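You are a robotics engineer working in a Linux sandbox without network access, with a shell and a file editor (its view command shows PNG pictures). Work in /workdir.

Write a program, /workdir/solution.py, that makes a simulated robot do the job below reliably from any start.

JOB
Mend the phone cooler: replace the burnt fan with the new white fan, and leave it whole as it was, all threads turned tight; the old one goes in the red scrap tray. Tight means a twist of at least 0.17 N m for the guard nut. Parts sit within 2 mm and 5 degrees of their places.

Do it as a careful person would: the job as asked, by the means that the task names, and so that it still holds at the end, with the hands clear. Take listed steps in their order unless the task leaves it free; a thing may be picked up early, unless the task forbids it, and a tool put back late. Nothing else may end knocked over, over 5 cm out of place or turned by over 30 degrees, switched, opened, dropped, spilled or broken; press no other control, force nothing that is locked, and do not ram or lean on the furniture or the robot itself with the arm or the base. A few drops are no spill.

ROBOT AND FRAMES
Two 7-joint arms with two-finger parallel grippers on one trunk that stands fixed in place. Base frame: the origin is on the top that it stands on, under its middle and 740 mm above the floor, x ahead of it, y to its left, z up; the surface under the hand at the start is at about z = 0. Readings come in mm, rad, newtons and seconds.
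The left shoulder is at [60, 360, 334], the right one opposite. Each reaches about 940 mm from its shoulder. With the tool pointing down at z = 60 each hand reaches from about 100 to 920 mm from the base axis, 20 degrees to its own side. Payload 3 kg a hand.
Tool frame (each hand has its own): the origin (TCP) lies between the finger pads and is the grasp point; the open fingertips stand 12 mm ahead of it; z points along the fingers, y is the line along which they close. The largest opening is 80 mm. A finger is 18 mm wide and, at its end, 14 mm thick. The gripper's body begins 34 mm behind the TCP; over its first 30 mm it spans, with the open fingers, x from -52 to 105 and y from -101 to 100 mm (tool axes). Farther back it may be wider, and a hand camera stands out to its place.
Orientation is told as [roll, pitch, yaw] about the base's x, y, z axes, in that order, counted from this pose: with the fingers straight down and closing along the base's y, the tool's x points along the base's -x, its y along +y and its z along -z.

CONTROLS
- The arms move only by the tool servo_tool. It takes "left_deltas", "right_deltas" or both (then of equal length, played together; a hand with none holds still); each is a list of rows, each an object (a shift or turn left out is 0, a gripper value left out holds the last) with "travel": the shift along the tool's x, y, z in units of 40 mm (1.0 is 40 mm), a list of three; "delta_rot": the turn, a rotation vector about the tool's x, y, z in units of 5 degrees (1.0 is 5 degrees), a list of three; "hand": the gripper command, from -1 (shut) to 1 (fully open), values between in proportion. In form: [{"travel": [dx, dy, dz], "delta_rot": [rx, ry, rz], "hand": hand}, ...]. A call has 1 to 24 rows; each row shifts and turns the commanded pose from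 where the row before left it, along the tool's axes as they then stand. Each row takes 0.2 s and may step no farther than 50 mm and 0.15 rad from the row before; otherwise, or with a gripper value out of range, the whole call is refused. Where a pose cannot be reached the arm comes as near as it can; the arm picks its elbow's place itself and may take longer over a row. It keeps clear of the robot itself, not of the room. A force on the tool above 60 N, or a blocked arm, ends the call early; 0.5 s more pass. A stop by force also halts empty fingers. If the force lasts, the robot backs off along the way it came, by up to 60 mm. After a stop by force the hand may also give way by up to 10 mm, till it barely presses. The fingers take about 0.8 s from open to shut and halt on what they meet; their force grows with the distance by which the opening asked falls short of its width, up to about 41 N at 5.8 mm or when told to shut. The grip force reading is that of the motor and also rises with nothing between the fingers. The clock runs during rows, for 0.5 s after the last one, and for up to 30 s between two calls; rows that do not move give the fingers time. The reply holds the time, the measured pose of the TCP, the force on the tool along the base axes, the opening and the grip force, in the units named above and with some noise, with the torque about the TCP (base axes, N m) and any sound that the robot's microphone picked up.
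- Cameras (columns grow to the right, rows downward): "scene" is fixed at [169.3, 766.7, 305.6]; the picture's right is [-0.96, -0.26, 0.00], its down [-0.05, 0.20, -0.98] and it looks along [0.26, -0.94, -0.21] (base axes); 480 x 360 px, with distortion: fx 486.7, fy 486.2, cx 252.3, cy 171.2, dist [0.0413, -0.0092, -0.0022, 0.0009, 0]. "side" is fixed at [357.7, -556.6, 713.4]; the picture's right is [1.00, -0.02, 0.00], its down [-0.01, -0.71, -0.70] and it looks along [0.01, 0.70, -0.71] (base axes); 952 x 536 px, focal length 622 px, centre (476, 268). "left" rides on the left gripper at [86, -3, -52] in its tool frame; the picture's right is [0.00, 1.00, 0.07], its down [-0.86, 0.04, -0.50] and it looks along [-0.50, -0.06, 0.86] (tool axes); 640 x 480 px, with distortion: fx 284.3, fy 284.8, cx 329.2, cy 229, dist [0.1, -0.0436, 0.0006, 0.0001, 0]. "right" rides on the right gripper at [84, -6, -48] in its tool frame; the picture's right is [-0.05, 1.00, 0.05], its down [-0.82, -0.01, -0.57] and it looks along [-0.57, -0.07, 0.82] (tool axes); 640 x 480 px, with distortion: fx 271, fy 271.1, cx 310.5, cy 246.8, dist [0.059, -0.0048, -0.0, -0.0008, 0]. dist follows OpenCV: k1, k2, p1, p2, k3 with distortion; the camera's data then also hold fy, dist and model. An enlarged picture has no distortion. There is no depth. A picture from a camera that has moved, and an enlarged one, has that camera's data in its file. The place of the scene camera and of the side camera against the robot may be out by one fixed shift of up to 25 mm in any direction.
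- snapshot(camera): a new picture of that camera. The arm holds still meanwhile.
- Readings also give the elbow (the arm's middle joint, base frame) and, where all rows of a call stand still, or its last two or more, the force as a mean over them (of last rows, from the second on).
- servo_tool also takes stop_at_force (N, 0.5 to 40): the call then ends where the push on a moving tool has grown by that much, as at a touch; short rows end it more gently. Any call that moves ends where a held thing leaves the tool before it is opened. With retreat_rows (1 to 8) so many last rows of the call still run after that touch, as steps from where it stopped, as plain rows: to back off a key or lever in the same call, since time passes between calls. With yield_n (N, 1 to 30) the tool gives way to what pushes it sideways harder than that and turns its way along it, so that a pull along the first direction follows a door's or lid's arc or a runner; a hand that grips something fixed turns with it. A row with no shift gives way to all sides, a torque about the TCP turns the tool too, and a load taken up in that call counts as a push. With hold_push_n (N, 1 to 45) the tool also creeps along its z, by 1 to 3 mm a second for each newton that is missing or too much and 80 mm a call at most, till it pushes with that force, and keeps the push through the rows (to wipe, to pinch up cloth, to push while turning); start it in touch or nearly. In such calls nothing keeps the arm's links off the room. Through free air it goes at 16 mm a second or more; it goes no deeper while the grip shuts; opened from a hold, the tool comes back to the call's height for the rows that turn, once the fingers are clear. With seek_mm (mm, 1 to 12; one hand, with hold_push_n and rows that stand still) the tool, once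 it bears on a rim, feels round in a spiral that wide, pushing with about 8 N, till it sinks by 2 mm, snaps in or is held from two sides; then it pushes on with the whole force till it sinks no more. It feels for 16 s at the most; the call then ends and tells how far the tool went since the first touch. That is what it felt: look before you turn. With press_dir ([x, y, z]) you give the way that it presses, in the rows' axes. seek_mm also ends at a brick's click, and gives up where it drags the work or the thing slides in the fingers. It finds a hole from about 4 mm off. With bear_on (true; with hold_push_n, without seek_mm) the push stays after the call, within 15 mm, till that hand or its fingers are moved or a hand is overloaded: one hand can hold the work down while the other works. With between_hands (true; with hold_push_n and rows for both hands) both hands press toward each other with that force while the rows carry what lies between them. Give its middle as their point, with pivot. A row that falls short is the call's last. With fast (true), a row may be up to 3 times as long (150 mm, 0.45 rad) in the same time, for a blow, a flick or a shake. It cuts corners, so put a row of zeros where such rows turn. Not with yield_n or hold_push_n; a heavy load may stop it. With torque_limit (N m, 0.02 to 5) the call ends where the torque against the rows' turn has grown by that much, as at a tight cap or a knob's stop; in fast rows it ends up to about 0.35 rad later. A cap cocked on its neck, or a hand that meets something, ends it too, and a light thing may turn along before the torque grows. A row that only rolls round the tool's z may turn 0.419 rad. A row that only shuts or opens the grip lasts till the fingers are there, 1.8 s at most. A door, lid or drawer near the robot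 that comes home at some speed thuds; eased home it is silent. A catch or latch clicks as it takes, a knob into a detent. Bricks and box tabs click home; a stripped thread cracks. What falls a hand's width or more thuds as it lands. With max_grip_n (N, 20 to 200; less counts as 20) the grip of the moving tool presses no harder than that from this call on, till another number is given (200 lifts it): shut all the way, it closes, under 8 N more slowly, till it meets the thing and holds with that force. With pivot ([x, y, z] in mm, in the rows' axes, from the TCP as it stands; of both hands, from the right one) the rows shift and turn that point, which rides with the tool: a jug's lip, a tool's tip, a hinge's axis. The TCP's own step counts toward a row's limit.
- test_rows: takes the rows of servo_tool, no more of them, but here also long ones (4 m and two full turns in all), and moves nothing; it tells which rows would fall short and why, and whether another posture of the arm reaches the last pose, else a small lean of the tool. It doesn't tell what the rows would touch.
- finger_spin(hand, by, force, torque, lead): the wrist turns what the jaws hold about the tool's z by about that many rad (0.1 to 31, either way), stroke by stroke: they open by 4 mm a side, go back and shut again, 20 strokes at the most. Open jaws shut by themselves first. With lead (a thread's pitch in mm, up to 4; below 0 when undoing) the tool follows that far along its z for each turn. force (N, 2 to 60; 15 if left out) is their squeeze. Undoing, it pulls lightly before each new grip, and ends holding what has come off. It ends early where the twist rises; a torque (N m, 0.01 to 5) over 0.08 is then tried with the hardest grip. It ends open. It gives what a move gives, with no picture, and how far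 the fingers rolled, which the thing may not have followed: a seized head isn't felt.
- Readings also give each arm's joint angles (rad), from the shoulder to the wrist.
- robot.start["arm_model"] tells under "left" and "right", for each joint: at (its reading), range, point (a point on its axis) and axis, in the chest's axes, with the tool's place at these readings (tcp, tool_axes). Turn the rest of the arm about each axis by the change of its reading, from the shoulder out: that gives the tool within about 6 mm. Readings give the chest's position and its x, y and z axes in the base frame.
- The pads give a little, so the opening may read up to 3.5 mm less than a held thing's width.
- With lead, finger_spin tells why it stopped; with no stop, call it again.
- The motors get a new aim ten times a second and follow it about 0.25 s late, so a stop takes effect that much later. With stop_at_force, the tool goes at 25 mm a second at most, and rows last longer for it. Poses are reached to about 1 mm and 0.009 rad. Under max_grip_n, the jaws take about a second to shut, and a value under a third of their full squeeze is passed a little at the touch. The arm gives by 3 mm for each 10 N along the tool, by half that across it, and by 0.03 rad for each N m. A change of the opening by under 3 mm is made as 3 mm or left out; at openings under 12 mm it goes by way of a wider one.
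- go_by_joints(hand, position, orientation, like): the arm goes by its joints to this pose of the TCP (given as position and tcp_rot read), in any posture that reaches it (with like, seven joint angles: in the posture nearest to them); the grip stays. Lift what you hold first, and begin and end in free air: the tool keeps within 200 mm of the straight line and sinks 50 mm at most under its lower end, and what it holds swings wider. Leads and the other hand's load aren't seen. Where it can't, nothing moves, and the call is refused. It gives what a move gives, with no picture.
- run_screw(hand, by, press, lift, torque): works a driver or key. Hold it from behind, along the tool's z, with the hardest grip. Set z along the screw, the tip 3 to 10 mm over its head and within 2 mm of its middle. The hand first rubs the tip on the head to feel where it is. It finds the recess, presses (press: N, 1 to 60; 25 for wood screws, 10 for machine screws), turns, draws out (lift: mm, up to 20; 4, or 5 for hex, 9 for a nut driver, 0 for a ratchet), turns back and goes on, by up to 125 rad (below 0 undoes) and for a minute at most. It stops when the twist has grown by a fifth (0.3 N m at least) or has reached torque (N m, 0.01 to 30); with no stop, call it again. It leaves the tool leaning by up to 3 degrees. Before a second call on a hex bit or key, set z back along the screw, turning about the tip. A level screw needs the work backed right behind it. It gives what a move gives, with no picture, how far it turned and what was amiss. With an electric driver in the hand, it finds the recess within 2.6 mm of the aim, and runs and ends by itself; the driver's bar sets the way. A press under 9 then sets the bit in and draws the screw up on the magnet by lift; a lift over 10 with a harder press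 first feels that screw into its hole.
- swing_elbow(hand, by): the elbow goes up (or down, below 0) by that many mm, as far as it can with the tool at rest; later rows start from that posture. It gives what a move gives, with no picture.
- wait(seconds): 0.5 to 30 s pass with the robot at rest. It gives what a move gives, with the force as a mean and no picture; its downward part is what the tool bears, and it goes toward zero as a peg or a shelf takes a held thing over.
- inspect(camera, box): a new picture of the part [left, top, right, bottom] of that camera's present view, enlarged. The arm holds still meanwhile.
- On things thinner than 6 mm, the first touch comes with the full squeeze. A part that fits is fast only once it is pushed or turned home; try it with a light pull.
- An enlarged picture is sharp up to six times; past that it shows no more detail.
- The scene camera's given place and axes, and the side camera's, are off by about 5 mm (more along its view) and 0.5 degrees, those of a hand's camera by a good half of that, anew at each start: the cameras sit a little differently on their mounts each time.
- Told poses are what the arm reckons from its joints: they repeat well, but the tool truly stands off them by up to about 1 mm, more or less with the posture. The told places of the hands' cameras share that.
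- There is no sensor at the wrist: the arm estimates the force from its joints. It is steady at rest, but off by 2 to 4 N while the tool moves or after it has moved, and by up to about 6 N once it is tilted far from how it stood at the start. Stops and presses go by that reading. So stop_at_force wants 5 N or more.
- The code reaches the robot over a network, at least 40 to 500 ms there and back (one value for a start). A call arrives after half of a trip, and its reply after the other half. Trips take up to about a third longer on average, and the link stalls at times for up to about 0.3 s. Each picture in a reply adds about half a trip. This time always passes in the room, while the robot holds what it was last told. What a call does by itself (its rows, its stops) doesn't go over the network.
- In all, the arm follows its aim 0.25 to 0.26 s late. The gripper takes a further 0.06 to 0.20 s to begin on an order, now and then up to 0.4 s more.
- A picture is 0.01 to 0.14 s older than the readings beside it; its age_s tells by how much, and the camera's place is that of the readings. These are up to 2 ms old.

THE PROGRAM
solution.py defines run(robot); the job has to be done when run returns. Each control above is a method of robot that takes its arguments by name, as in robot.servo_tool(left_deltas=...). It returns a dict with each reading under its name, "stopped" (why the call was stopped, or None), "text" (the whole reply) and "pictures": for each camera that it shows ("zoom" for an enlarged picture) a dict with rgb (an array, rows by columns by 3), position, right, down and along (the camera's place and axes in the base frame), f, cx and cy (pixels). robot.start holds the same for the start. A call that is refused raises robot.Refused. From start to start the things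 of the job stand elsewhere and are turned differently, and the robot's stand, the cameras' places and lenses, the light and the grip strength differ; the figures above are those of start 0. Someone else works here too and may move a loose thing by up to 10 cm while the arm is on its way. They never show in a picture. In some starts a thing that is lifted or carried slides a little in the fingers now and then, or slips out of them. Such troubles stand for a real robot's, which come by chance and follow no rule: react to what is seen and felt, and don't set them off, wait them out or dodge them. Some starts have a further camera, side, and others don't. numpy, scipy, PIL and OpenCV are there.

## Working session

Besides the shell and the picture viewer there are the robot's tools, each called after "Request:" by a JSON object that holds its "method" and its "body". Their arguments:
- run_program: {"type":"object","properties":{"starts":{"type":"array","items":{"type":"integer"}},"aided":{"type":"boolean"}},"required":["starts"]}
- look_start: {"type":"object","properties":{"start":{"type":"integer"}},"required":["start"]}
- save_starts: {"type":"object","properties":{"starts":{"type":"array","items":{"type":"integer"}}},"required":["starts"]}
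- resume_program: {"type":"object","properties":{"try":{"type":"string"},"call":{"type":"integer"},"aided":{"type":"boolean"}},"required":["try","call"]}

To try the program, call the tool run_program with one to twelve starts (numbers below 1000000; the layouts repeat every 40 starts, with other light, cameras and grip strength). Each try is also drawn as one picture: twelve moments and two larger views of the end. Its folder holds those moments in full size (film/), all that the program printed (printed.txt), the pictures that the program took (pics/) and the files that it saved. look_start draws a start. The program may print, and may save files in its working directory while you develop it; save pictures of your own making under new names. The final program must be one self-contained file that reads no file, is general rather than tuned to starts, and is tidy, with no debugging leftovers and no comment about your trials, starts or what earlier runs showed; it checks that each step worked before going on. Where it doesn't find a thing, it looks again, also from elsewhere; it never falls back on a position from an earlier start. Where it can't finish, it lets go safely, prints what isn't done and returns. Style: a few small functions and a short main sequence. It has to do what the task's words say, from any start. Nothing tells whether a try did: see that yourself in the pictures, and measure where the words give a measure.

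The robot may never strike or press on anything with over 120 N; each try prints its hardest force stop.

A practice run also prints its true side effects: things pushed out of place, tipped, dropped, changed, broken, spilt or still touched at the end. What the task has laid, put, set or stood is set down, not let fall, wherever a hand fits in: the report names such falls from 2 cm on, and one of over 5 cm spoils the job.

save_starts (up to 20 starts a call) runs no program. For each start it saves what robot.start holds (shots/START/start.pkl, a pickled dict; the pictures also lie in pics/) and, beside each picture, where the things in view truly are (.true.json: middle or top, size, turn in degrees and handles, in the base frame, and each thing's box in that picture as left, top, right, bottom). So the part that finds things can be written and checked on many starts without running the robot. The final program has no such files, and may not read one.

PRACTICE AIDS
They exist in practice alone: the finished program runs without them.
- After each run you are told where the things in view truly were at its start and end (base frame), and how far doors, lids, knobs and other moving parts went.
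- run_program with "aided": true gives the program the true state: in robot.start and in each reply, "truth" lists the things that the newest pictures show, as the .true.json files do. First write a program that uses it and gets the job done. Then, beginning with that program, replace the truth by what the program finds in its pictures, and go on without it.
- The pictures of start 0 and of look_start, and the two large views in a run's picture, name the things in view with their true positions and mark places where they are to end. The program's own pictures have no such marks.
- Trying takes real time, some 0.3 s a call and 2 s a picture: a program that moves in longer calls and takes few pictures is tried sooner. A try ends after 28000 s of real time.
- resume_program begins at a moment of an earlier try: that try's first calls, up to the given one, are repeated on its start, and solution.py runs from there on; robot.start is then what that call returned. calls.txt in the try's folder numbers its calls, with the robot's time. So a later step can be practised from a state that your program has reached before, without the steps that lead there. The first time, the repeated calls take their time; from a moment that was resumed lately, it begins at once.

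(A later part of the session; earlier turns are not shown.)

```bash
cd /workdir && wc -l dev/main.py dev/wrap.py && cat dev/main.py
```

```text
  755 dev/main.py
   56 dev/wrap.py
  811 total
"""Mend the phone cooler: swap its burnt fan for the white one.

The cooler is a stack on the threaded post of a square foot: heat sink, fan, shroud, guard and
nut. Shroud and guard are handled as one cover unless they come apart. A square nest on the green
mat keeps the foot from turning. The left hand does the work, and finds each part by fitting its
edges to the hand camera's picture.
Lengths are in mm. A pose is x, y, z and then the turns about x, y and z.
"""
import cv2
import numpy as np
from numpy.linalg import norm
from scipy.spatial.transform import Rotation

UP = np.array([0.0, 0.0, 1.0])
FINGERS_DOWN = Rotation.from_euler('y', np.pi)
FINGERTIP = 12.3                # ahead of the TCP
HOVER = 85                      # height of the empty hand over the mat
LEFT_SHOULDER, RIGHT_SHOULDER = np.array([[60.0, 360.0], [60.0, -360.0]])
LOOKOUTS = [(300, 60, 330), (250, -110, 300), (250, 150, 300)]
FLOOR_PLAN = np.mgrid[60:560:2, -440:560:2, 0:1][..., 0].transpose(1, 2, 0).astype(float)
ALL, NEAR = (0, 180), (0, 70)      # arcs, in degrees from the camera's side
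FAIR_FIT, CLEAR_FIT = 0.24, 0.35
TIGHT_TWIST, FIRM_TWIST = 0.19, 0.42        # N m; the job asks for 0.17


class Trouble(Exception):
    """A step did not work."""


def require(condition, complaint):
    if not condition:
        raise Trouble(complaint)


def rotation(poses):
    return Rotation.from_euler('XYZ', poses[..., 3:])


def tilt(pose):
    return np.degrees(norm(pose[3:5]))


def at_height(place, z):
    return np.array([place[0], place[1], z])


def within_reach(place):
    """The nearest place to this one that keeps the left hand clear of both shoulders."""
    spot = place[:2]
    for shoulder, radii in ((LEFT_SHOULDER, [215, 236, 255, 268]),
                            (RIGHT_SHOULDER, [175, 185, 205, 215])):
        least = np.interp(place[2], [20, 50, 80, 110], radii)
        spot = shoulder + (spot - shoulder) * max(1, least / norm(spot - shoulder))
    return at_height(spot, place[2])


def plan_distance(place):
    return norm(FLOOR_PLAN[..., :2] - place[:2], axis=2)


def depth_inside(mask):
    """For each cell of the floor plan, its distance from the outside of the mask."""
    return 2 * cv2.distanceTransform(np.uint8(mask), cv2.DIST_L2, 5)


def largest_patch(mask):
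    """The rectangle round the largest patch of a mask, as a mask."""
    mask = cv2.morphologyEx(np.uint8(mask), cv2.MORPH_OPEN, np.ones((3, 3), np.uint8))
    patches = cv2.findContours(mask, cv2.RETR_EXTERNAL, cv2.CHAIN_APPROX_SIMPLE)[0]
    require(patches, 'the mat or the tray is not in sight')
    corners = cv2.boxPoints(cv2.minAreaRect(max(patches, key=cv2.contourArea)))
    return cv2.fillConvexPoly(0 * mask, np.int32(corners.round()), 1) > 0


def circles(*edges):
    """Points and tangents along level arcs, each given as (radius, height, arc)."""
    rows = []
    for radius, z, (first, last) in edges:
        count = int((last - first) / 180 * (8 + 0.6 * radius))
        half = np.radians(first + (last - first) * (np.arange(count) + 0.5) / count)
        rows += [[radius * np.cos(a), radius * np.sin(a), z, -np.sin(a), np.cos(a), 0]
                 for a in (*half, *-half)]
    return rows


def squares(*edges):
    """Points and tangents along level squares, each given as (half the side, height)."""
    return [[half * c - t * s, half * s + t * c, z, -s, c, 0]
            for half, z in edges for c, s in ((1, 0), (0, 1), (-1, 0), (0, -1))
            for t in np.linspace(6 - half, half - 6, 16)]


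class Part:
    """A part at its nominal size. Its pose and its edges count from the middle of its top."""

    def __init__(self, name, edges, width, height, top, depth=0, warm=False, square=False):
        self.name, self.edges, self.width, self.height = name, np.array(edges), width, height
        self.top = top          # over the mat, in the whole cooler
        self.depth = depth      # how far down its side the fingers take it
        self.warm = warm        # red or brown
        self.square = square
        self.pose = None        # where it was last seen

    def scale(self, factor):
        for size in ('edges', 'width', 'height', 'top', 'depth'):
            setattr(self, size, getattr(self, size) * factor)


class View:
    """One undistorted picture, and the fitting of parts to it."""

    def __init__(self, picture, shift):
        self.eye = np.array(picture['position']) + shift
        self.axes = np.array([picture['right'], picture['down'], picture['along']])
        self.focal, self.centre = picture['f'], np.array([picture['cx'], picture['cy']])
        self.log_rgb = np.log(np.float32(picture['rgb']) + 20)
        self.fields = {}

    def project(self, points):
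        seen = (points - self.eye) @ self.axes.T
        return np.float32(seen[..., :2] / seen[..., 2:] * self.focal + self.centre)

    def colours(self, points):
        return cv2.remap(self.log_rgb, self.project(points), None, cv2.INTER_LINEAR)

    def plan(self, height):
        """Red, green and blue over the floor plan at this height, less the colour cast."""
        cast = np.median(self.log_rgb - self.log_rgb[..., 1:2], axis=(0, 1))
        return (self.colours(FLOOR_PLAN + height * UP) - cast).transpose(2, 0, 1)

    def edge_field(self, blur):
        """Edge directions as doubled angles, faint edges weighing nearly as much as bold ones."""
        if blur not in self.fields:
            gy, gx = np.gradient(cv2.GaussianBlur(self.log_rgb, (0, 0), blur), axis=(0, 1))
            strength = np.sqrt((gx * gx + gy * gy).sum(2)) + 1e-9
            window = np.ones((2 * int(2 * blur) + 1,) * 2, np.uint8)
            boldest = cv2.GaussianBlur(cv2.dilate(strength, window), (0, 0), blur) + 0.04 / blur
            field = np.dstack([(gx * gx - gy * gy).sum(2), 2 * (gx * gy).sum(2)])
            self.fields[blur] = np.float32(field / (strength * boldest)[..., None])
        return self.fields[blur]

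    def match(self, part, poses, blur):
        """How well the part's edges lie on the picture's at each pose, from -1 to 1."""
        if not part.square:
            toward = self.eye - poses[:, :3]
            poses = np.c_[poses[:, :5], np.arctan2(toward[:, 1], toward[:, 0])]
        turn = rotation(poses).inv().as_matrix()
        points = part.edges[:, :3] @ turn + poses[:, None, :3]
        pixels = self.project(points)
        tx, ty = (self.project(points + part.edges[:, 3:] @ turn) - pixels).T
        cos, sin = cv2.remap(self.edge_field(blur), pixels, None, cv2.INTER_LINEAR).T
        return ((cos * (ty * ty - tx * tx) - 2 * sin * tx * ty) / (tx * tx + ty * ty)).mean(0)

    def fit(self, part, guess, spread):
        """The best pose within about spread of the guess, and its match, coarse to fine."""
        random = np.random.default_rng(0)
        ray, radius = guess[:3] - self.eye, part.width / 2
        moves = np.vstack([np.diag([1, 1, 1] + [1 / radius] * 3), [*ray / radius, 0, 0, 0]])
        moves *= np.sign(spread)
        poses = guess + random.uniform(-1, 1, (5000, 6)) ** [1, 1, 1, 5, 5, 1] * spread
        for mm in (0.8, 0.8, 0.8, 0.5, 0.5, 0.3, 0.3, 0.2, 0.2, 0.12, 0.12, 0.07, 0.04, 0.02):
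            scores = self.match(part, poses, max(1.0, mm * self.focal / norm(ray)))
            best = poses[np.argsort(-scores)[:int(5 + 60 * mm)]]
            jolts = 0.6 * mm * random.normal(size=(600, len(moves))) @ moves
            poses = np.vstack([best, random.choice(best, 600) + jolts])
        return best[0], scores.max()

    def warm_share(self, places, radius):
        """The share of red or brown on a level ring round each place."""
        colours = self.colours(places[:, None] + np.array(circles((radius, 0, ALL)))[:, :3])
        return (colours[..., 0] - colours[..., 2] > 0.2).mean(1)

    def vent_contrast(self, cover, pose):
        """How plainly the shroud's ring of 30 vents shows on the near side of the cover."""
        toward = self.eye - pose[:3]
        angles = np.arctan2(toward[1], toward[0]) + np.radians(np.arange(-48, 48))
        ring = pose[:3] + np.c_[np.cos(angles), np.sin(angles), 0 * angles] * cover.width / 2
        colours = self.colours(ring - np.linspace(0.5, 1, 5)[:, None, None] * cover.height * UP)
        return abs((colours[..., 1] - colours[..., 0]) @ np.exp(30j * angles)).max() / 48


class Arm:
    """One arm. Its yaw is kept within -270 to 90 degrees, where the wrist can follow."""

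    def __init__(self, robot, side, reply):
        self.robot, self.side, self.reply = robot, side, reply
        self.aim = self.pose
        self.yaw = 0.0
        self.load = None        # the part that it holds
        self.hold = None        # the TCP less the top of that part

    @property
    def pose(self):
        angles = Rotation.from_euler('xyz', self.reply[self.side + '_tcp_rot']).as_euler('XYZ')
        angles[2] -= 2 * np.pi * (angles[2] > np.pi / 2)
        return np.r_[self.reply[self.side + '_position'], angles]

    @property
    def place(self):
        return self.pose[:3]

    @property
    def load_top(self):
        return self.place - self.hold

    @property
    def torque(self):
        return self.reply[self.side + '_ft_torque'][2]

    def send(self, rows, aim, **limits):
        """Play rows that lead to the aim, keep track of it, and tell whether they were stopped."""
        self.reply = self.robot.servo_tool(**{self.side + '_deltas': rows}, **limits)
        stopped = bool(self.reply['stopped'])
        way = aim - self.aim
        if stopped and way.any():
            aim = self.aim + way * ((self.pose - self.aim) @ way) / (way @ way)
        error = self.pose - aim
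        astray = abs(error) > [2, 2, 2, 0.02, 0.02, 0.02]
        self.aim = aim + error * np.where(astray, 1, [0.15, 0.15, 0.15, 0, 0, 0])
        return stopped

    def move(self, place, lean=(0, 0), step=40, **limits):
        """Go straight to the place; tell whether something stopped the arm."""
        goal = np.r_[within_reach(place), lean, self.yaw]
        way = goal - self.aim
        count = int(max(norm(way[:3]) / step, norm(way[3:]) / 0.13)) + 1
        path = np.linspace(self.aim, goal, count + 1)
        tools = rotation(path) * FINGERS_DOWN
        shifts = tools[:-1].inv().apply(way[:3] / count) / 40
        turns = (tools[:-1].inv() * tools[1:]).as_rotvec(degrees=True) / 5
        rows = [{'travel': s, 'delta_rot': t} for s, t in zip(shifts.tolist(), turns.tolist())]
        return any(self.send(rows[i:i + 24], path[min(i + 24, count)], **limits)
                   for i in range(0, count, 24))

    def go(self, place, step=40):
        require(not self.move(place, step=step), f'the arm was stopped: {self.reply["stopped"]}')

    def travel(self, place):
        """Up, across and down to the place."""
        level = max(self.aim[2], place[2])
        for corner, step in ((at_height(self.aim, level), 8 if self.load else 25),
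                             (at_height(place, level), 12 if self.load else 40), (place, 30)):
            if norm(corner - self.aim[:3]) > 1:
                self.go(corner, step)

    def touch(self, place, force=8, step=1.5):
        """Creep to the place; tell whether the hand met something."""
        return self.move(place, step=step, stop_at_force=force)

    def feel_for_hole(self):
        """Circle with a light push till the held part sinks in, and follow it down."""
        self.send([{}] * 2, self.aim, hold_push_n=8, seek_mm=2)
        self.aim[:3] = self.place

    def turn(self, yaw, step=0.4, **limits):
        """Roll the hand on the spot; tell whether something stopped it."""
        angle, self.yaw = self.aim[5] - yaw, yaw
        count = int(abs(angle) / step) + 1
        rows = [{'delta_rot': [0, 0, np.degrees(angle / count) / 5]}] * count
        return self.send(rows, np.r_[self.aim[:5], yaw], **limits)

    def grip(self, opening):
        self.send([{'hand': min(opening, 80) / 40 - 1}], self.aim)
        return self.reply[self.side + '_opening']


class Camera:
    """The camera on an arm's hand."""

    def __init__(self, arm):
        self.arm = arm
        self.shift = np.zeros(3)        # its true place less its told place, in the hand's axes
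        self.start_view = View(arm.robot.start['pictures'][arm.side], 0)
        self.start_pose = arm.pose
        self.view = None                # the newest picture

    @property
    def eye(self):
        told = rotation(self.start_pose).inv().apply(self.start_view.eye - self.start_pose[:3])
        return self.arm.place + rotation(self.arm.pose).apply(told + self.shift)

    def look(self, points=None):
        """A new picture, enlarged round the points if any are given."""
        self.arm.send([{}], self.arm.aim)
        pose, box = self.arm.pose, [0, 0, 640, 480]
        if points is not None:
            as_at_start = rotation(self.start_pose) * rotation(pose).inv()
            pixels = self.start_view.project(
                as_at_start.apply(points - pose[:3]) + self.start_pose[:3])
            box = [*np.clip(pixels.min(0), 0, [600, 440]), *np.clip(pixels.max(0), 40, box[2:])]
        reply = self.arm.robot.inspect(camera=self.arm.side, box=[int(side) for side in box])
        self.view = View(reply['pictures']['zoom'], rotation(pose).apply(self.shift))
        return self.view


class Bench:
    """The things on the mat, and the ways to find them."""

    def __init__(self, robot):
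        self.arm = Arm(robot, 'left', robot.start)
        self.camera = Camera(self.arm)
        fan = circles((23.5, -0.5, ALL), (23, 0, ALL), (22, -0.5, ALL), (23.5, -8.4, NEAR),
                      (9, -0.7, ALL), (8.3, 0, ALL), (4, 0, ALL), (3.3, -0.7, ALL))
        rim = circles((29, -0.7, ALL), (28.3, 0, ALL))
        cover = rim + circles((27.1, 0, ALL), (26.4, -0.7, ALL), (29, -7.3, NEAR),
                              (29, -30.3, NEAR))
        shroud = rim + circles((21, 0, ALL), (20.3, -1.3, ALL), (29, -2.7, NEAR), (29, -22.3, NEAR))
        nut = circles((12, -0.7, ALL), (11.3, 0, ALL), (4, 0, ALL), (3.3, -0.7, ALL))
        sink = circles((9.25, 0, ALL), (4, 0, NEAR), (25, -5, NEAR))
        sink += [[x, y, 0, x / 18, y / 18, 0] for x, y, *_ in circles((18, 0, ALL))]
        self.burnt = Part('burnt fan', fan, 47, 9, 26, depth=6.3, warm=True)
        self.white = Part('white fan', fan, 47, 9, 26, depth=6.3)
        self.shroud = Part('shroud', shroud, 58, 23, 29, depth=14)
        self.cover = Part('cover', cover, 58, 31, 37, depth=17)
        self.nut = Part('nut', nut, 24, 12, 49, depth=9.3, warm=True)
        self.sink = Part('heat sink', sink, 50, 17, 17)
        self.foot = Part('foot', squares((29, -31.7), (29, -36.3)), 58, 37, 37, square=True)
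        self.nest = Part('nest', squares((50, 0), (29.8, 0)), 100, 5, 5, square=True)
        self.parts = [part for part in vars(self).values() if isinstance(part, Part)]
        self.mat = 10.0         # its height, rough until it is measured
< truncated lines 325-417 >
...          self.arm.turn(yaw)
            self.arm.grip(part.width + 14)
            lean, axis = pose[3:5] * (tilt(pose) > 3), rotation(pose).apply(UP)
            point = self.grasp_point(part, pose)
            if not self.arm.move(point + (part.depth + 8) * axis, lean, step=5, stop_at_force=8):
                self.arm.move(point, lean, step=4, stop_at_force=8)
            hold = (self.arm.place - pose[:3]) @ axis
            if hold < FINGERTIP - 4:
                require(abs(self.arm.grip(0) - part.width + 1) < 3, f'missed the {part.name}')
                self.arm.load, self.arm.hold = part, hold * UP
                return
        raise Trouble(f'the fingers cannot get round the {part.name}')

    def carry(self, place):
        """Take the held part to above the place, clear of the post."""
        lowest = max(self.arm.hold[2] + self.arm.load.height, FINGERTIP)
        self.arm.travel(at_height(place, self.mat + self.nut.top + 2 + lowest))

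    def peer_at(self, place):
        """Carry the held part past the place, so that the camera sees under it."""
        self.carry(place[:3] + rotation(self.arm.pose).apply([40, 0, 0]))

    def lower(self, goal):
        """Lower the held part till it bears; tell how far its top stays above the goal."""
        arm = self.arm
        held = self.measure(arm.load, arm.load_top, wide=8, deep=8)
        if held is not None:
            arm.hold = arm.place - held[:3]
        arm.go(at_height(goal + arm.hold, arm.aim[2]))
        arm.touch(goal + arm.hold - arm.load.height * UP, step=2)
        return (arm.load_top - goal)[2]

    def release(self):
        part, self.arm.load = self.arm.load, None
        part.pose = np.r_[self.arm.load_top, 0, 0, 0]
        self.arm.grip(part.width + 12)
        self.arm.go(at_height(self.arm.aim, self.mat + HOVER), step=10)

    def set_aside(self):
        """Set the held part down on a free place of the mat."""
        for _ in range(4):
            spot = self.free_spot(self.arm.load)
            self.carry(spot)
            if self.lower(spot) < 4:
                break
            self.bare &= plan_distance(spot) > 30
        self.release()

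    def let_go(self):
        """Empty the hand safely and lift it."""
        if self.arm.load and self.arm.grip(0) > 10:
            self.set_aside()
        self.arm.load = None
        self.arm.grip(self.arm.reply['left_opening'] + 12)
        self.arm.yaw = self.arm.pose[5]
        self.arm.move(at_height(self.arm.aim, max(self.arm.aim[2], self.mat + HOVER)), step=10)
        self.arm.turn(0)

    def sits(self, part, pose):
        return abs(pose[2] - self.mat - part.top) < 1.5 and tilt(pose) < 3

    def calibrate(self):
        """Get the cooler's size and the camera's true place from four views of the cover."""
        above = at_height(self.locate(self.cover), self.mat + HOVER)
        terms, eyes = [], []
        for aside, yaw in ((45, 0), (-45, 0), (0, -np.pi / 2), (0, -np.pi)):
            self.arm.go(above + [0, aside, 0])
            self.arm.turn(yaw)
            pose = self.measure(self.cover, self.cover.pose, wide=18)
            require(pose is not None, 'lost sight of the cooler')
            hand_axes = rotation(self.arm.pose).as_matrix()
            terms.append(np.c_[np.eye(3), -hand_axes[:, :2], self.camera.eye - pose[:3]])
            eyes.append(self.camera.eye)
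        self.arm.turn(0)
        found, misfit = np.linalg.lstsq(np.vstack(terms), np.concatenate(eyes), rcond=None)[:2]
        require(misfit[0] < 3, 'the views of the cooler disagree')
        self.cover.pose[:3] = found[:3]
        self.camera.shift[:2] += found[3:5]
        for part in self.parts:
            part.scale(found[5])

    def feel_height(self):
        """Touch the nut to correct the heights that the camera gives, and measure the nest."""
        self.nut.pose = self.cover.pose + [0, 0, self.nut.height, 0, 0, 0]
        top = self.locate(self.nut)[:3] + FINGERTIP * UP
        self.arm.grip(0)
        self.arm.touch(top + 9 * UP, step=4)
        require(self.arm.touch(top - 12 * UP, force=7, step=0.8), 'did not feel the nut')
        self.camera.shift[2] += self.arm.place[2] - top[2]
        self.mat, self.doubt = self.locate(self.nest)[2] - self.nest.top, 3.5

    def find_foot(self):
        """The cover's pose with the yaw of the square foot under it."""
        pose = self.locate(self.cover).copy()
        pose[5] = (self.nest if self.foot.pose is None else self.foot).pose[5]
        outline = circles((0.75 * self.foot.width, -self.cover.height, ALL))
        view = self.camera.look(pose[:3] + np.array(outline)[:, :3])
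        self.foot.pose = view.fit(self.foot, pose, [0, 0, 0, 0, 0, np.pi / 4])[0]
        self.nut.pose = pose + [0, 0, self.nut.height, 0, 0, 0]
        return self.foot.pose

    def move_cooler(self, goal):
        """Carry the whole cooler by its nut, low over the mat, to a pose of its foot."""
        self.pick(self.nut)
        rise = self.nut.pose[2] - self.foot.pose[2]
        level = self.arm.place[2] + 14
        self.arm.load = None
        self.arm.go(at_height(self.arm.aim, level), step=4)
        self.arm.yaw += goal[5] - self.foot.pose[5]
        self.arm.go(at_height(goal, level), step=15)
        self.arm.load = self.nut
        self.lower(goal[:3] + rise * UP)
        self.release()
        self.cover.pose, self.foot.pose = goal.copy(), goal.copy()
        miss = self.find_foot() - goal
        require(norm(miss[:3]) < 3, 'the cooler does not stand where it should')

    def nest_cooler(self):
        seat = self.locate(self.nest) + [0, 0, self.foot.top - self.nest.top, 0, 0, 0]
        miss = self.find_foot() - seat
        if self.home is None:
            self.home = self.foot.pose - [0, 0, self.mat, 0, 0, 0]
        if norm(miss[:3]) > 2.5 or tilt(miss) > 2.5:
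            self.move_cooler(seat)
            self.feel_height()
            self.find_foot()
        self.mat = self.cover.pose[2] - self.cover.top

    def return_cooler(self):
        away = self.find_foot() - self.home
        if norm(away[:2]) > 40 or abs(away[5]) > np.radians(25):
            self.move_cooler(self.home + [0, 0, self.mat, 0, 0, 0])

    def nut_gap(self):
        """How far the nut stands above its seat."""
        pose = self.measure(self.nut, self.nut.pose, wide=6, deep=6)
        require(pose is not None, 'lost sight of the nut')
        self.nut.pose = pose
        return pose[2] - self.mat - self.nut.top

    def grip_nut(self, yaw):
        """Take a fresh grip of the nut on the post."""
        self.arm.grip(self.nut.width + 12)
        self.arm.turn(yaw)
        height = self.grasp_point(self.nut, self.nut.pose)[2]
        require(not self.arm.touch(at_height(self.nest.pose, height), step=5), 'the nut is blocked')
        require(abs(self.arm.grip(0) - self.nut.width + 1) < 3, 'missed the nut')

    def nut_lifts_off(self):
        """Raise the held nut by stages; if the cooler comes along, set it down again."""
        start = self.arm.aim[:3]
        for lift in (3.5, 8):
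            self.arm.go(start + lift * UP, step=2)
            cover = self.measure(self.cover, self.cover.pose, wide=6, deep=8)
            if cover is None or cover[2] - self.cover.pose[2] > 0.3 * lift:
                self.arm.touch(start)
                return False
        return True

    def undo_nut(self):
        if self.locate(self.nut)[2] < self.mat + self.cover.top:
            return
        self.nest_cooler()
        self.nut_gap()
        for _ in range(30):
            self.grip_nut(-np.pi)
            self.arm.turn(0)
            if self.nut_gap() > 5 and self.nut_lifts_off():
                self.arm.load, self.arm.hold = self.nut, (FINGERTIP - self.nut.depth) * UP
                return self.set_aside()
        raise Trouble('the nut does not come off')

    def check_bare(self, part):
        """See that the part is now the top of the stack."""
        part.pose = at_height(self.nest.pose, self.mat + part.top)
        require(self.sits(part, self.locate(part)), f'the {part.name} does not sit right')

    def clear_away(self, part):
        """Set the part aside if it is on the cooler or close to it."""
        if norm((self.locate(part) - self.nest.pose)[:2]) < 70:
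            self.pick(part)
            self.set_aside()

    def cover_is_whole(self):
        """Whether the shroud is under the guard."""
        pose = self.locate(self.cover)
        return self.camera.view.vent_contrast(self.cover, pose) > 0.06

    def remove_cover(self):
        self.clear_away(self.cover)
        if not self.cover_is_whole():
            self.clear_away(self.shroud)
        self.check_bare(self.burnt)

    def scrap_fan(self):
        """Set the burnt fan down in the middle of the tray."""
        floor = self.find_tray()
        self.pick(self.burnt)
        self.peer_at(floor)
        require(self.camera.look().warm_share(floor[None], 36)[0] > 0.9, 'the tray has moved')
        self.carry(floor)
        require(self.lower(floor + self.burnt.height * UP) < 12, 'something is in the tray')
        self.release()
        require(norm(self.locate(self.burnt)[:2] - floor[:2]) < 35, 'the fan is not in the tray')

    def mount(self, part, below):
        """Thread the part over the post, down onto the part below it."""
        if below.pose is None:
            self.check_bare(below)
        self.locate(self.nest)
        self.pick(part)
        self.peer_at(below.pose)
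        below.pose = self.measure(below, below.pose, wide=8, deep=6)
        require(below.pose is not None, 'the cooler has moved')
        post = below.pose
        if norm((post - self.nest.pose)[:2]) < 3:
            post = (post + self.nest.pose) / 2
        self.carry(post)
        if self.lower(at_height(post, self.mat + part.top)) > 4 and part is not self.nut:
            self.arm.feel_for_hole()
            require(self.arm.load_top[2] < self.mat + self.nut.top,
                    f'the {part.name} does not go over the post')
        self.release()

    def fit(self, part, below):
        """Mount the part, push on its rim with both fingertips, and see that it sits."""
        self.mount(part, below)
        top = self.locate(part)[:3] + FINGERTIP * UP
        self.arm.grip(part.width - 14)
        self.arm.go(top + 5 * UP, step=12)
        self.arm.touch(top - 12 * UP, force=22, step=1)
        require(self.sits(part, self.locate(part)), f'the {part.name} does not sit right')

    def fit_fan(self):
        self.fit(self.white, self.sink)

    def fit_cover(self):
        if self.cover_is_whole():
            self.fit(self.cover, self.white)
        else:
            self.clear_away(self.cover)
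            self.fit(self.shroud, self.white)
            self.fit(self.cover, self.shroud)
        require(self.cover_is_whole(), 'the shroud is missing')

    def nut_on_post(self):
        return norm((self.locate(self.nest) - self.locate(self.nut))[:2]) < 4

    def fit_nut(self):
        if not self.nut_on_post():
            self.mount(self.nut, self.cover)
            require(self.nut_on_post(), 'the nut is not on the post')
        if tilt(self.nut.pose) > 4:
            self.undo_nut()
            raise Trouble('the nut was not square on the post')

    def level_cover(self):
        """If the cover has been jolted askew, squeeze it upright from one side, then the other."""
        for yaw in (0, -np.pi / 2, 0):
            if self.sits(self.cover, self.locate(self.cover)):
                return
            self.arm.turn(yaw)
            self.arm.grip(self.cover.width + 14)
            self.arm.touch(self.grasp_point(self.cover, self.cover.pose), step=4)
            self.arm.grip(0)
            self.arm.grip(self.cover.width + 14)
        raise Trouble('the cover does not sit right')

    def screw_down(self, stroke):
        """Give the held nut up to half a turn and let go; return the angle and the last twist.

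        Each move leaves an offset in the torque reading, so the twist is its drop on letting go.
        The strokes vary in length, as slipping fingers give their full twist only at a corner.
        """
        self.arm.turn(-2.9 + 0.1 * (stroke % 5), step=0.18, torque_limit=FIRM_TWIST)
        self.arm.turn(self.arm.aim[5] - 0.2, step=0.11)
        angle, loaded = -self.arm.yaw, self.arm.torque
        self.arm.grip(self.nut.width + 12)
        twist = loaded - self.arm.torque
        self.arm.turn(0)
        return angle, twist

    def tighten_nut(self):
        """Screw the nut down till it twice bears a firm twist, or the fingers only slip on it."""
        self.level_cover()
        gap, twists, turned_on_seat = self.nut_gap(), [0], 0
        for stroke in range(45):
            self.grip_nut(0)
            if gap > 5.5:
                self.arm.touch(self.arm.aim[:3] - 6 * UP)
            angle, twist = self.screw_down(stroke)
            gap = self.nut_gap()
            seated = gap < 1.2
            twists = (twists if seated else twists[-1:]) + [twist]
            turned_on_seat += angle * seated
            if sorted(twists)[-2] > (FIRM_TWIST if turned_on_seat < 5 * np.pi else TIGHT_TWIST):
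                require(seated, 'the nut jams above its seat')
                return print(f'The nut bears a twist of {sorted(twists)[-2]:.2f} N m.')
        raise Trouble('the nut does not get tight')

    def make_room(self):
        """Raise both hands and put the idle one to the side."""
        idle_arm = Arm(self.arm.robot, 'right', self.arm.reply)
        for arm in (idle_arm, self.arm):
            arm.travel(np.array([380, arm.place[1], 380]))
        idle_arm.travel(np.array([380, -520, 380]))

    def withdraw(self):
        self.let_go()
        self.arm.go(at_height(self.arm.aim, 220))


def attempt(job, step):
    """Try a step up to five times; tell whether it worked."""
    for failures in range(5):
        try:
            if failures:
                job.let_go()
            step()
            return True
        except (Trouble, job.arm.robot.Refused) as trouble:
            print(f'Trouble: {trouble}')
    return False


def run(robot):
    job = Job(robot)
    steps = [('make room', job.make_room),
             ('find the cooler', job.calibrate),
             ('find the nest', job.feel_height),
             ('stand it in its nest', job.nest_cooler),
             ('take off the nut', job.undo_nut),
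             ('take off the cover', job.remove_cover),
             ('scrap the burnt fan', job.scrap_fan),
             ('fit the white fan', job.fit_fan),
             ('refit the cover', job.fit_cover),
             ('put the nut on', job.fit_nut),
             ('tighten the nut', job.tighten_nut),
             ('put the cooler back', job.return_cooler)]
    while steps and attempt(job, steps[0][1]):
        steps.pop(0)
    attempt(job, job.withdraw)
    print('Not done: ' + ', '.join(name for name, _ in steps) if steps else 'The cooler is mended.')
```

```bash
cd /workdir && cat dev/wrap.py; cat dev/sumr.py; cat lg; cat dev/drop.py; ls
```

```text
# ---- practice logging only ----
import pickle, time
_LOG=[]; _S={'T':{}, 'arm':None}; _out=open('log.txt','w')
np.set_printoptions(precision=1,suppress=True,linewidth=200)
def _say(*a): print(*a,file=_out,flush=True)
def _truth(r):
    t=r.get('truth')
    if t:
        if isinstance(t,dict): t=t.get('things',t)
        _S['T'].update({x['name']:x for x in t if 'centre' in x and 'size' in x})
_NAME={'cover':'fan guard','guard':'fan guard','shroud':'fan shroud','nut':'guard nut','x':''}
_vi=View.__init__
def _init(self,picture,shift):
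    _vi(self,picture,shift); self._pic={k:v for k,v in picture.items() if k!='rgb'}; self._shift=shift; self._n=len(_LOG)
    _LOG.append(dict(pic=self._pic,jpg=cv2.imencode('.png',np.uint8(picture['rgb']))[1],shift=shift,fits=[],T=dict(_S['T']),hand=_S['arm'].pose if _S['arm'] else None))
View.__init__=_init
_vf=View.fit
def _fit(self,part,guess,spread):
    pose,sc=_vf(self,part,guess,spread); t=_S['T'].get(_NAME.get(part.name,part.name))
    err='' if not t else f"err {pose[:3]-[*t['centre'][:2],t['foot_top_z'][1]]} tt{t['tilt']}"
    _say(f"  [{self._n}] {part.name} {pose[:3]} {np.degrees(pose[3:])} sc {sc:.2f} rel {pose[:3]-_S['arm'].place}",err)
    _LOG[self._n]['fits'].append(dict(name=part.name,guess=guess,spread=spread,pose=pose,score=sc,edges=part.edges,width=part.width))
    return pose,sc
View.fit=_fit
_as=Arm.send
def _send(self,rows,aim,**k):
    s=_as(self,rows,aim,**k); r=self.reply; _truth(r); _S['n']=_S.get('n',0)+1
    if self.side=='left': _S['arm']=self
    extra=[l for l in r['text'].split('\n') if not l.startswith(('left','right','chest','t:','stopped','head'))]
    if s or extra or ('hand' in rows[0] and rows[0]['hand']==-1) or norm((self.pose-aim)[:3])>2.5:
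        _say(f"    t{r['t']} {self.place} yaw {np.degrees(self.pose[5]):.0f} off {(self.pose-aim)[:3]} F{r[self.side+'_ft_force']} Tz {r[self.side+'_ft_torque'][2]} op {r[self.side+'_opening']}",k or '',(r['stopped'] or '')[11:].replace('(left hand): ','').replace('the force on the tool changed by as much as was asked','FORCE').split('; the commanded')[0][:150],extra or '')
    return s
Arm.send=_send
_gr=Arm.grip
def _grip(self,o):
    t=self.torque; was=self.reply['left_opening']; r=_gr(self,o)
    if 20<was<28 and o>30 and self.yaw<-.1: _say(f'    TWIST {t-self.torque:.2f} yaw {np.degrees(self.yaw):.0f} true', _S['T'].get('guard nut',{}).get('yaw'))
    return r
Arm.grip=_grip
_at=attempt
def attempt(job,step,*p):
    _S['step']=step.__name__+('_'+p[0].name.split()[0] if p else ''); _S['job']=job
    _say('STEP',_S['step'],'t',job.arm.reply['t']); ok=_at(job,step,*p)
    _say('  ->',ok,'mat',round(job.mat,1),'u',round(job.cover.width/58,3),'shift',job.camera.shift,{n.split()[-1]+n[0]:(t['centre'],t['yaw'],t['tilt']) for n,t in _S['T'].items() if n in('cooler foot','heat sink','fan shroud','fan guard')} or '')
    return ok
_rq=Trouble.__init__
def _tr(self,*a): _say('  TROUBLE',*a); _rq(self,*a)
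Trouble.__init__=_tr
_run=run
def run(robot):
    try: _run(robot)
    except Exception as e:
        import traceback; _say(traceback.format_exc()); print('CRASH',repr(e))
    finally: pickle.dump(_LOG,open('data.pkl','wb'))
import sys,glob,re
for r in sorted(glob.glob(f'/workdir/runs/{sys.argv[1]}*'),key=lambda r:int(r.split('start')[1])):
    L=open(r+'/log.txt').read().split('\n'); step=''; out=[]
    for l in L:
        if l.startswith('STEP'): step=l.split()[1]
        if 'TROUBLE' in l: out.append(f'{step}: {l.strip()[8:110]}')
        if re.search(r'sound|thud|click|crack',l): out.append(f'{step}: '+l[l.rfind("['"):][:80])
    print(r.split('/')[-1],open(r+'/printed.txt').read().strip().split('\n')[-1][:60],out)
    print('    twists',' '.join(f'{l.split()[1]}@{l.split()[3][1:]}' for l in L if 'TWIST' in l)[-150:])
#!/bin/bash
# lg run from-pattern nlines
sed -n "/$2/,\$p" runs/$1/log.txt | sed 's/{.stop_at_force.: \([0-9]*\)}/F\1/; s/ F\[[^]]*\] Tz [^ ]*//; s/  */ /g; s/\.0,/,/g' | cut -c1-${4:-150} | head -$3


# ---- practice only: let a carried part fall once, to exercise the recovery ----
_mv=Arm.move; _D={}
def _move(self,place,lean=(0,0),step=40,**k):
    if not _D:
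        rng=np.random.default_rng(int(abs(self.robot.start['left_position'][0])*10+abs(self.robot.start['pictures']['left']['f'])*10))
        _D.update(step=str(rng.choice(['undo_nut','remove_cover','scrap_fan','fit_fan','fit_cover','fit_nut'])),frac=rng.uniform(0.02,1),done=False)
    if self.load and not _D['done'] and _S.get('step')==_D['step'] and norm((place-self.aim[:3])[:2])>45:
        _D['done']=True
        mid=self.aim[:3]+(place-self.aim[:3])*_D['frac']; d=(place-self.aim[:3]); d=d/norm(d)
        _mv(self,mid-d*min(40,norm(mid-self.aim[:3])),lean,step)
        t=(rotation(self.aim)*FINGERS_DOWN).inv().apply(d*15/40).tolist()
        self.send([{'travel':t,'hand':min(self.load.width+12,80)/40-1}]*3,self.aim+np.r_[d*45,0,0,0])
        self.grip(0); print('DROP',_D['step'],round(_D['frac'],2)); _say('DROP',_D,self.place)
        return True
    return _mv(self,place,lean,step,**k)
Arm.move=_move
crops.py
dev
lg
mont.py
pics
runs
shots
solution.py
start0
tab.py
v
```

```bash
cd /workdir && sed -n 322,420p dev/main.py; cat dev/main.py dev/wrap.py | diff - solution.py && echo same
```

```text
        self.area = None        # the cells of the floor plan on and beside the mat
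        self.bare = None        # for each cell, whether it is bare mat
        self.home = None        # the foot's pose at the start, over the mat

    def survey(self, lookout):
        """Look over the whole bench; note the green mat's outline and where it is bare."""
        self.arm.travel(at_height(self.arm.aim, max(self.arm.aim[2], self.mat + HOVER)))
        self.arm.turn(0)
        self.arm.travel(np.array(lookout, float))
        view = self.camera.look()
        r, g, b = view.plan(self.mat)
        self.bare = cv2.medianBlur(np.uint8((g - r > 0.25) & (g - b > -0.15)), 5) > 0
        self.area = FLOOR_PLAN[depth_inside(~largest_patch(self.bare)) < 40]
        return view

    def find_tray(self):
        """The middle of the red tray's floor."""
        for lookout in LOOKOUTS:
            r, g, _ = self.survey(lookout).plan(self.mat + 20)
            cells = FLOOR_PLAN[largest_patch(r - g > 0.3)]
            if min(cv2.minAreaRect(np.float32(cells[:, :2]))[1]) > 95:
                return at_height(cells.mean(0), self.mat + 4)
        raise Trouble('the scrap tray is nowhere to be seen')

    def search(self, part):
        """Look for the part all over the bench, from one lookout after another."""
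        for lookout in LOOKOUTS:
            view = self.survey(lookout)
            cells = self.area
            yaw = np.radians(cv2.minAreaRect(np.float32(cells[:, :2]))[2])
            poses = np.vstack([np.c_[cells, 0 * cells] + [0, 0, self.mat + top, 0, 0, yaw]
                               for top in {part.top, part.height}])
            scores = np.concatenate([
                view.match(part, some, 1.2) - abs(view.warm_share(some[:, :3], 7) - part.warm)
                * (part is not self.cover and not part.square)
                for some in np.array_split(poses, 20)])
            for lid in (self.cover, self.shroud):
                if lid.pose is not None and part not in (lid, self.cover, self.nut, self.nest):
                    scores[norm(poses[:, :2] - lid.pose[:2], axis=1) < 25] = -2
            for _ in range(4):
                likeliest = poses[scores.argmax()]
                if self.measure(part, likeliest, deep=30, least=CLEAR_FIT) is not None:
                    return likeliest
                scores[norm(poses[:, :2] - likeliest[:2], axis=1) < 20] = -2
        raise Trouble(f'the {part.name} is nowhere to be seen')

    def measure(self, part, guess, wide=12, deep=12, least=FAIR_FIT):
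        """The part's pose if it is near the guess, else None."""
        guess = np.r_[guess[:3], 0, 0, guess[5] if part.square else 0]
        reach = part.width * (0.7 if part.square else 0.5) + wide
        outline = circles((reach, 4, ALL), (reach, -part.height, ALL))
        view = self.camera.look(guess[:3] + np.array(outline)[:, :3])
        lean = 0 if part.square or part is self.sink else 0.25
        spread = [wide, wide, deep * (part is not self.sink), lean, lean, 0.1 * part.square]
        pose, score = view.fit(part, guess, spread)
        above_mat = pose[2] > self.mat + min(part.height, 8) - self.doubt
        return pose if score > least and above_mat else None

    def locate(self, part):
        """Bring the hand over the part and return its pose."""
        for _ in range(5):
            guess = self.search(part) if part.pose is None else part.pose
            self.arm.travel(at_height(guess, self.mat + HOVER))
            part.pose = self.measure(part, guess)
            if part.pose is not None and norm(part.pose[:2] - guess[:2]) < 6:
                return part.pose
        raise Trouble(f'the {part.name} cannot be made out')

    def free_spot(self, part):
        """A place for the part on the mat, near the nest, with room for the fingers beside it."""
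        bare = self.bare & (plan_distance(np.zeros(2)) > 165)
        bare &= (plan_distance(LEFT_SHOULDER) > 215) & (plan_distance(RIGHT_SHOULDER) > 215)
        for other in self.parts:
            if other.pose is not None:
                bare &= plan_distance(other.pose) > 0.6 * other.width
        room = depth_inside(cv2.erode(np.uint8(bare), np.ones((1, 25), np.uint8)))
        detour = abs(plan_distance(self.nest.pose) - 125)
        merit = room.clip(max=part.width / 2 + 15) - 0.04 * detour
        return at_height(FLOOR_PLAN.reshape(-1, 3)[merit.argmax()], self.mat + part.height)


class Job(Bench):
    """The handling of the parts. Each step checks its result and may be run again."""

    def grasp_point(self, part, pose):
        return pose[:3] + rotation(pose).apply((FINGERTIP - part.depth) * UP)

    def pick(self, part):
        """Take hold of the part; where the fingers are blocked, try from other sides."""
        for yaw in np.radians([0, -90, -45, -135]):
            pose = self.locate(part)
            self.arm.turn(yaw)
            self.arm.grip(part.width + 14)
            lean, axis = pose[3:5] * (tilt(pose) > 3), rotation(pose).apply(UP)
            point = self.grasp_point(part, pose)
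            if not self.arm.move(point + (part.depth + 8) * axis, lean, step=5, stop_at_force=8):
                self.arm.move(point, lean, step=4, stop_at_force=8)
            hold = (self.arm.place - pose[:3]) @ axis
            if hold < FINGERTIP - 4:
same
```

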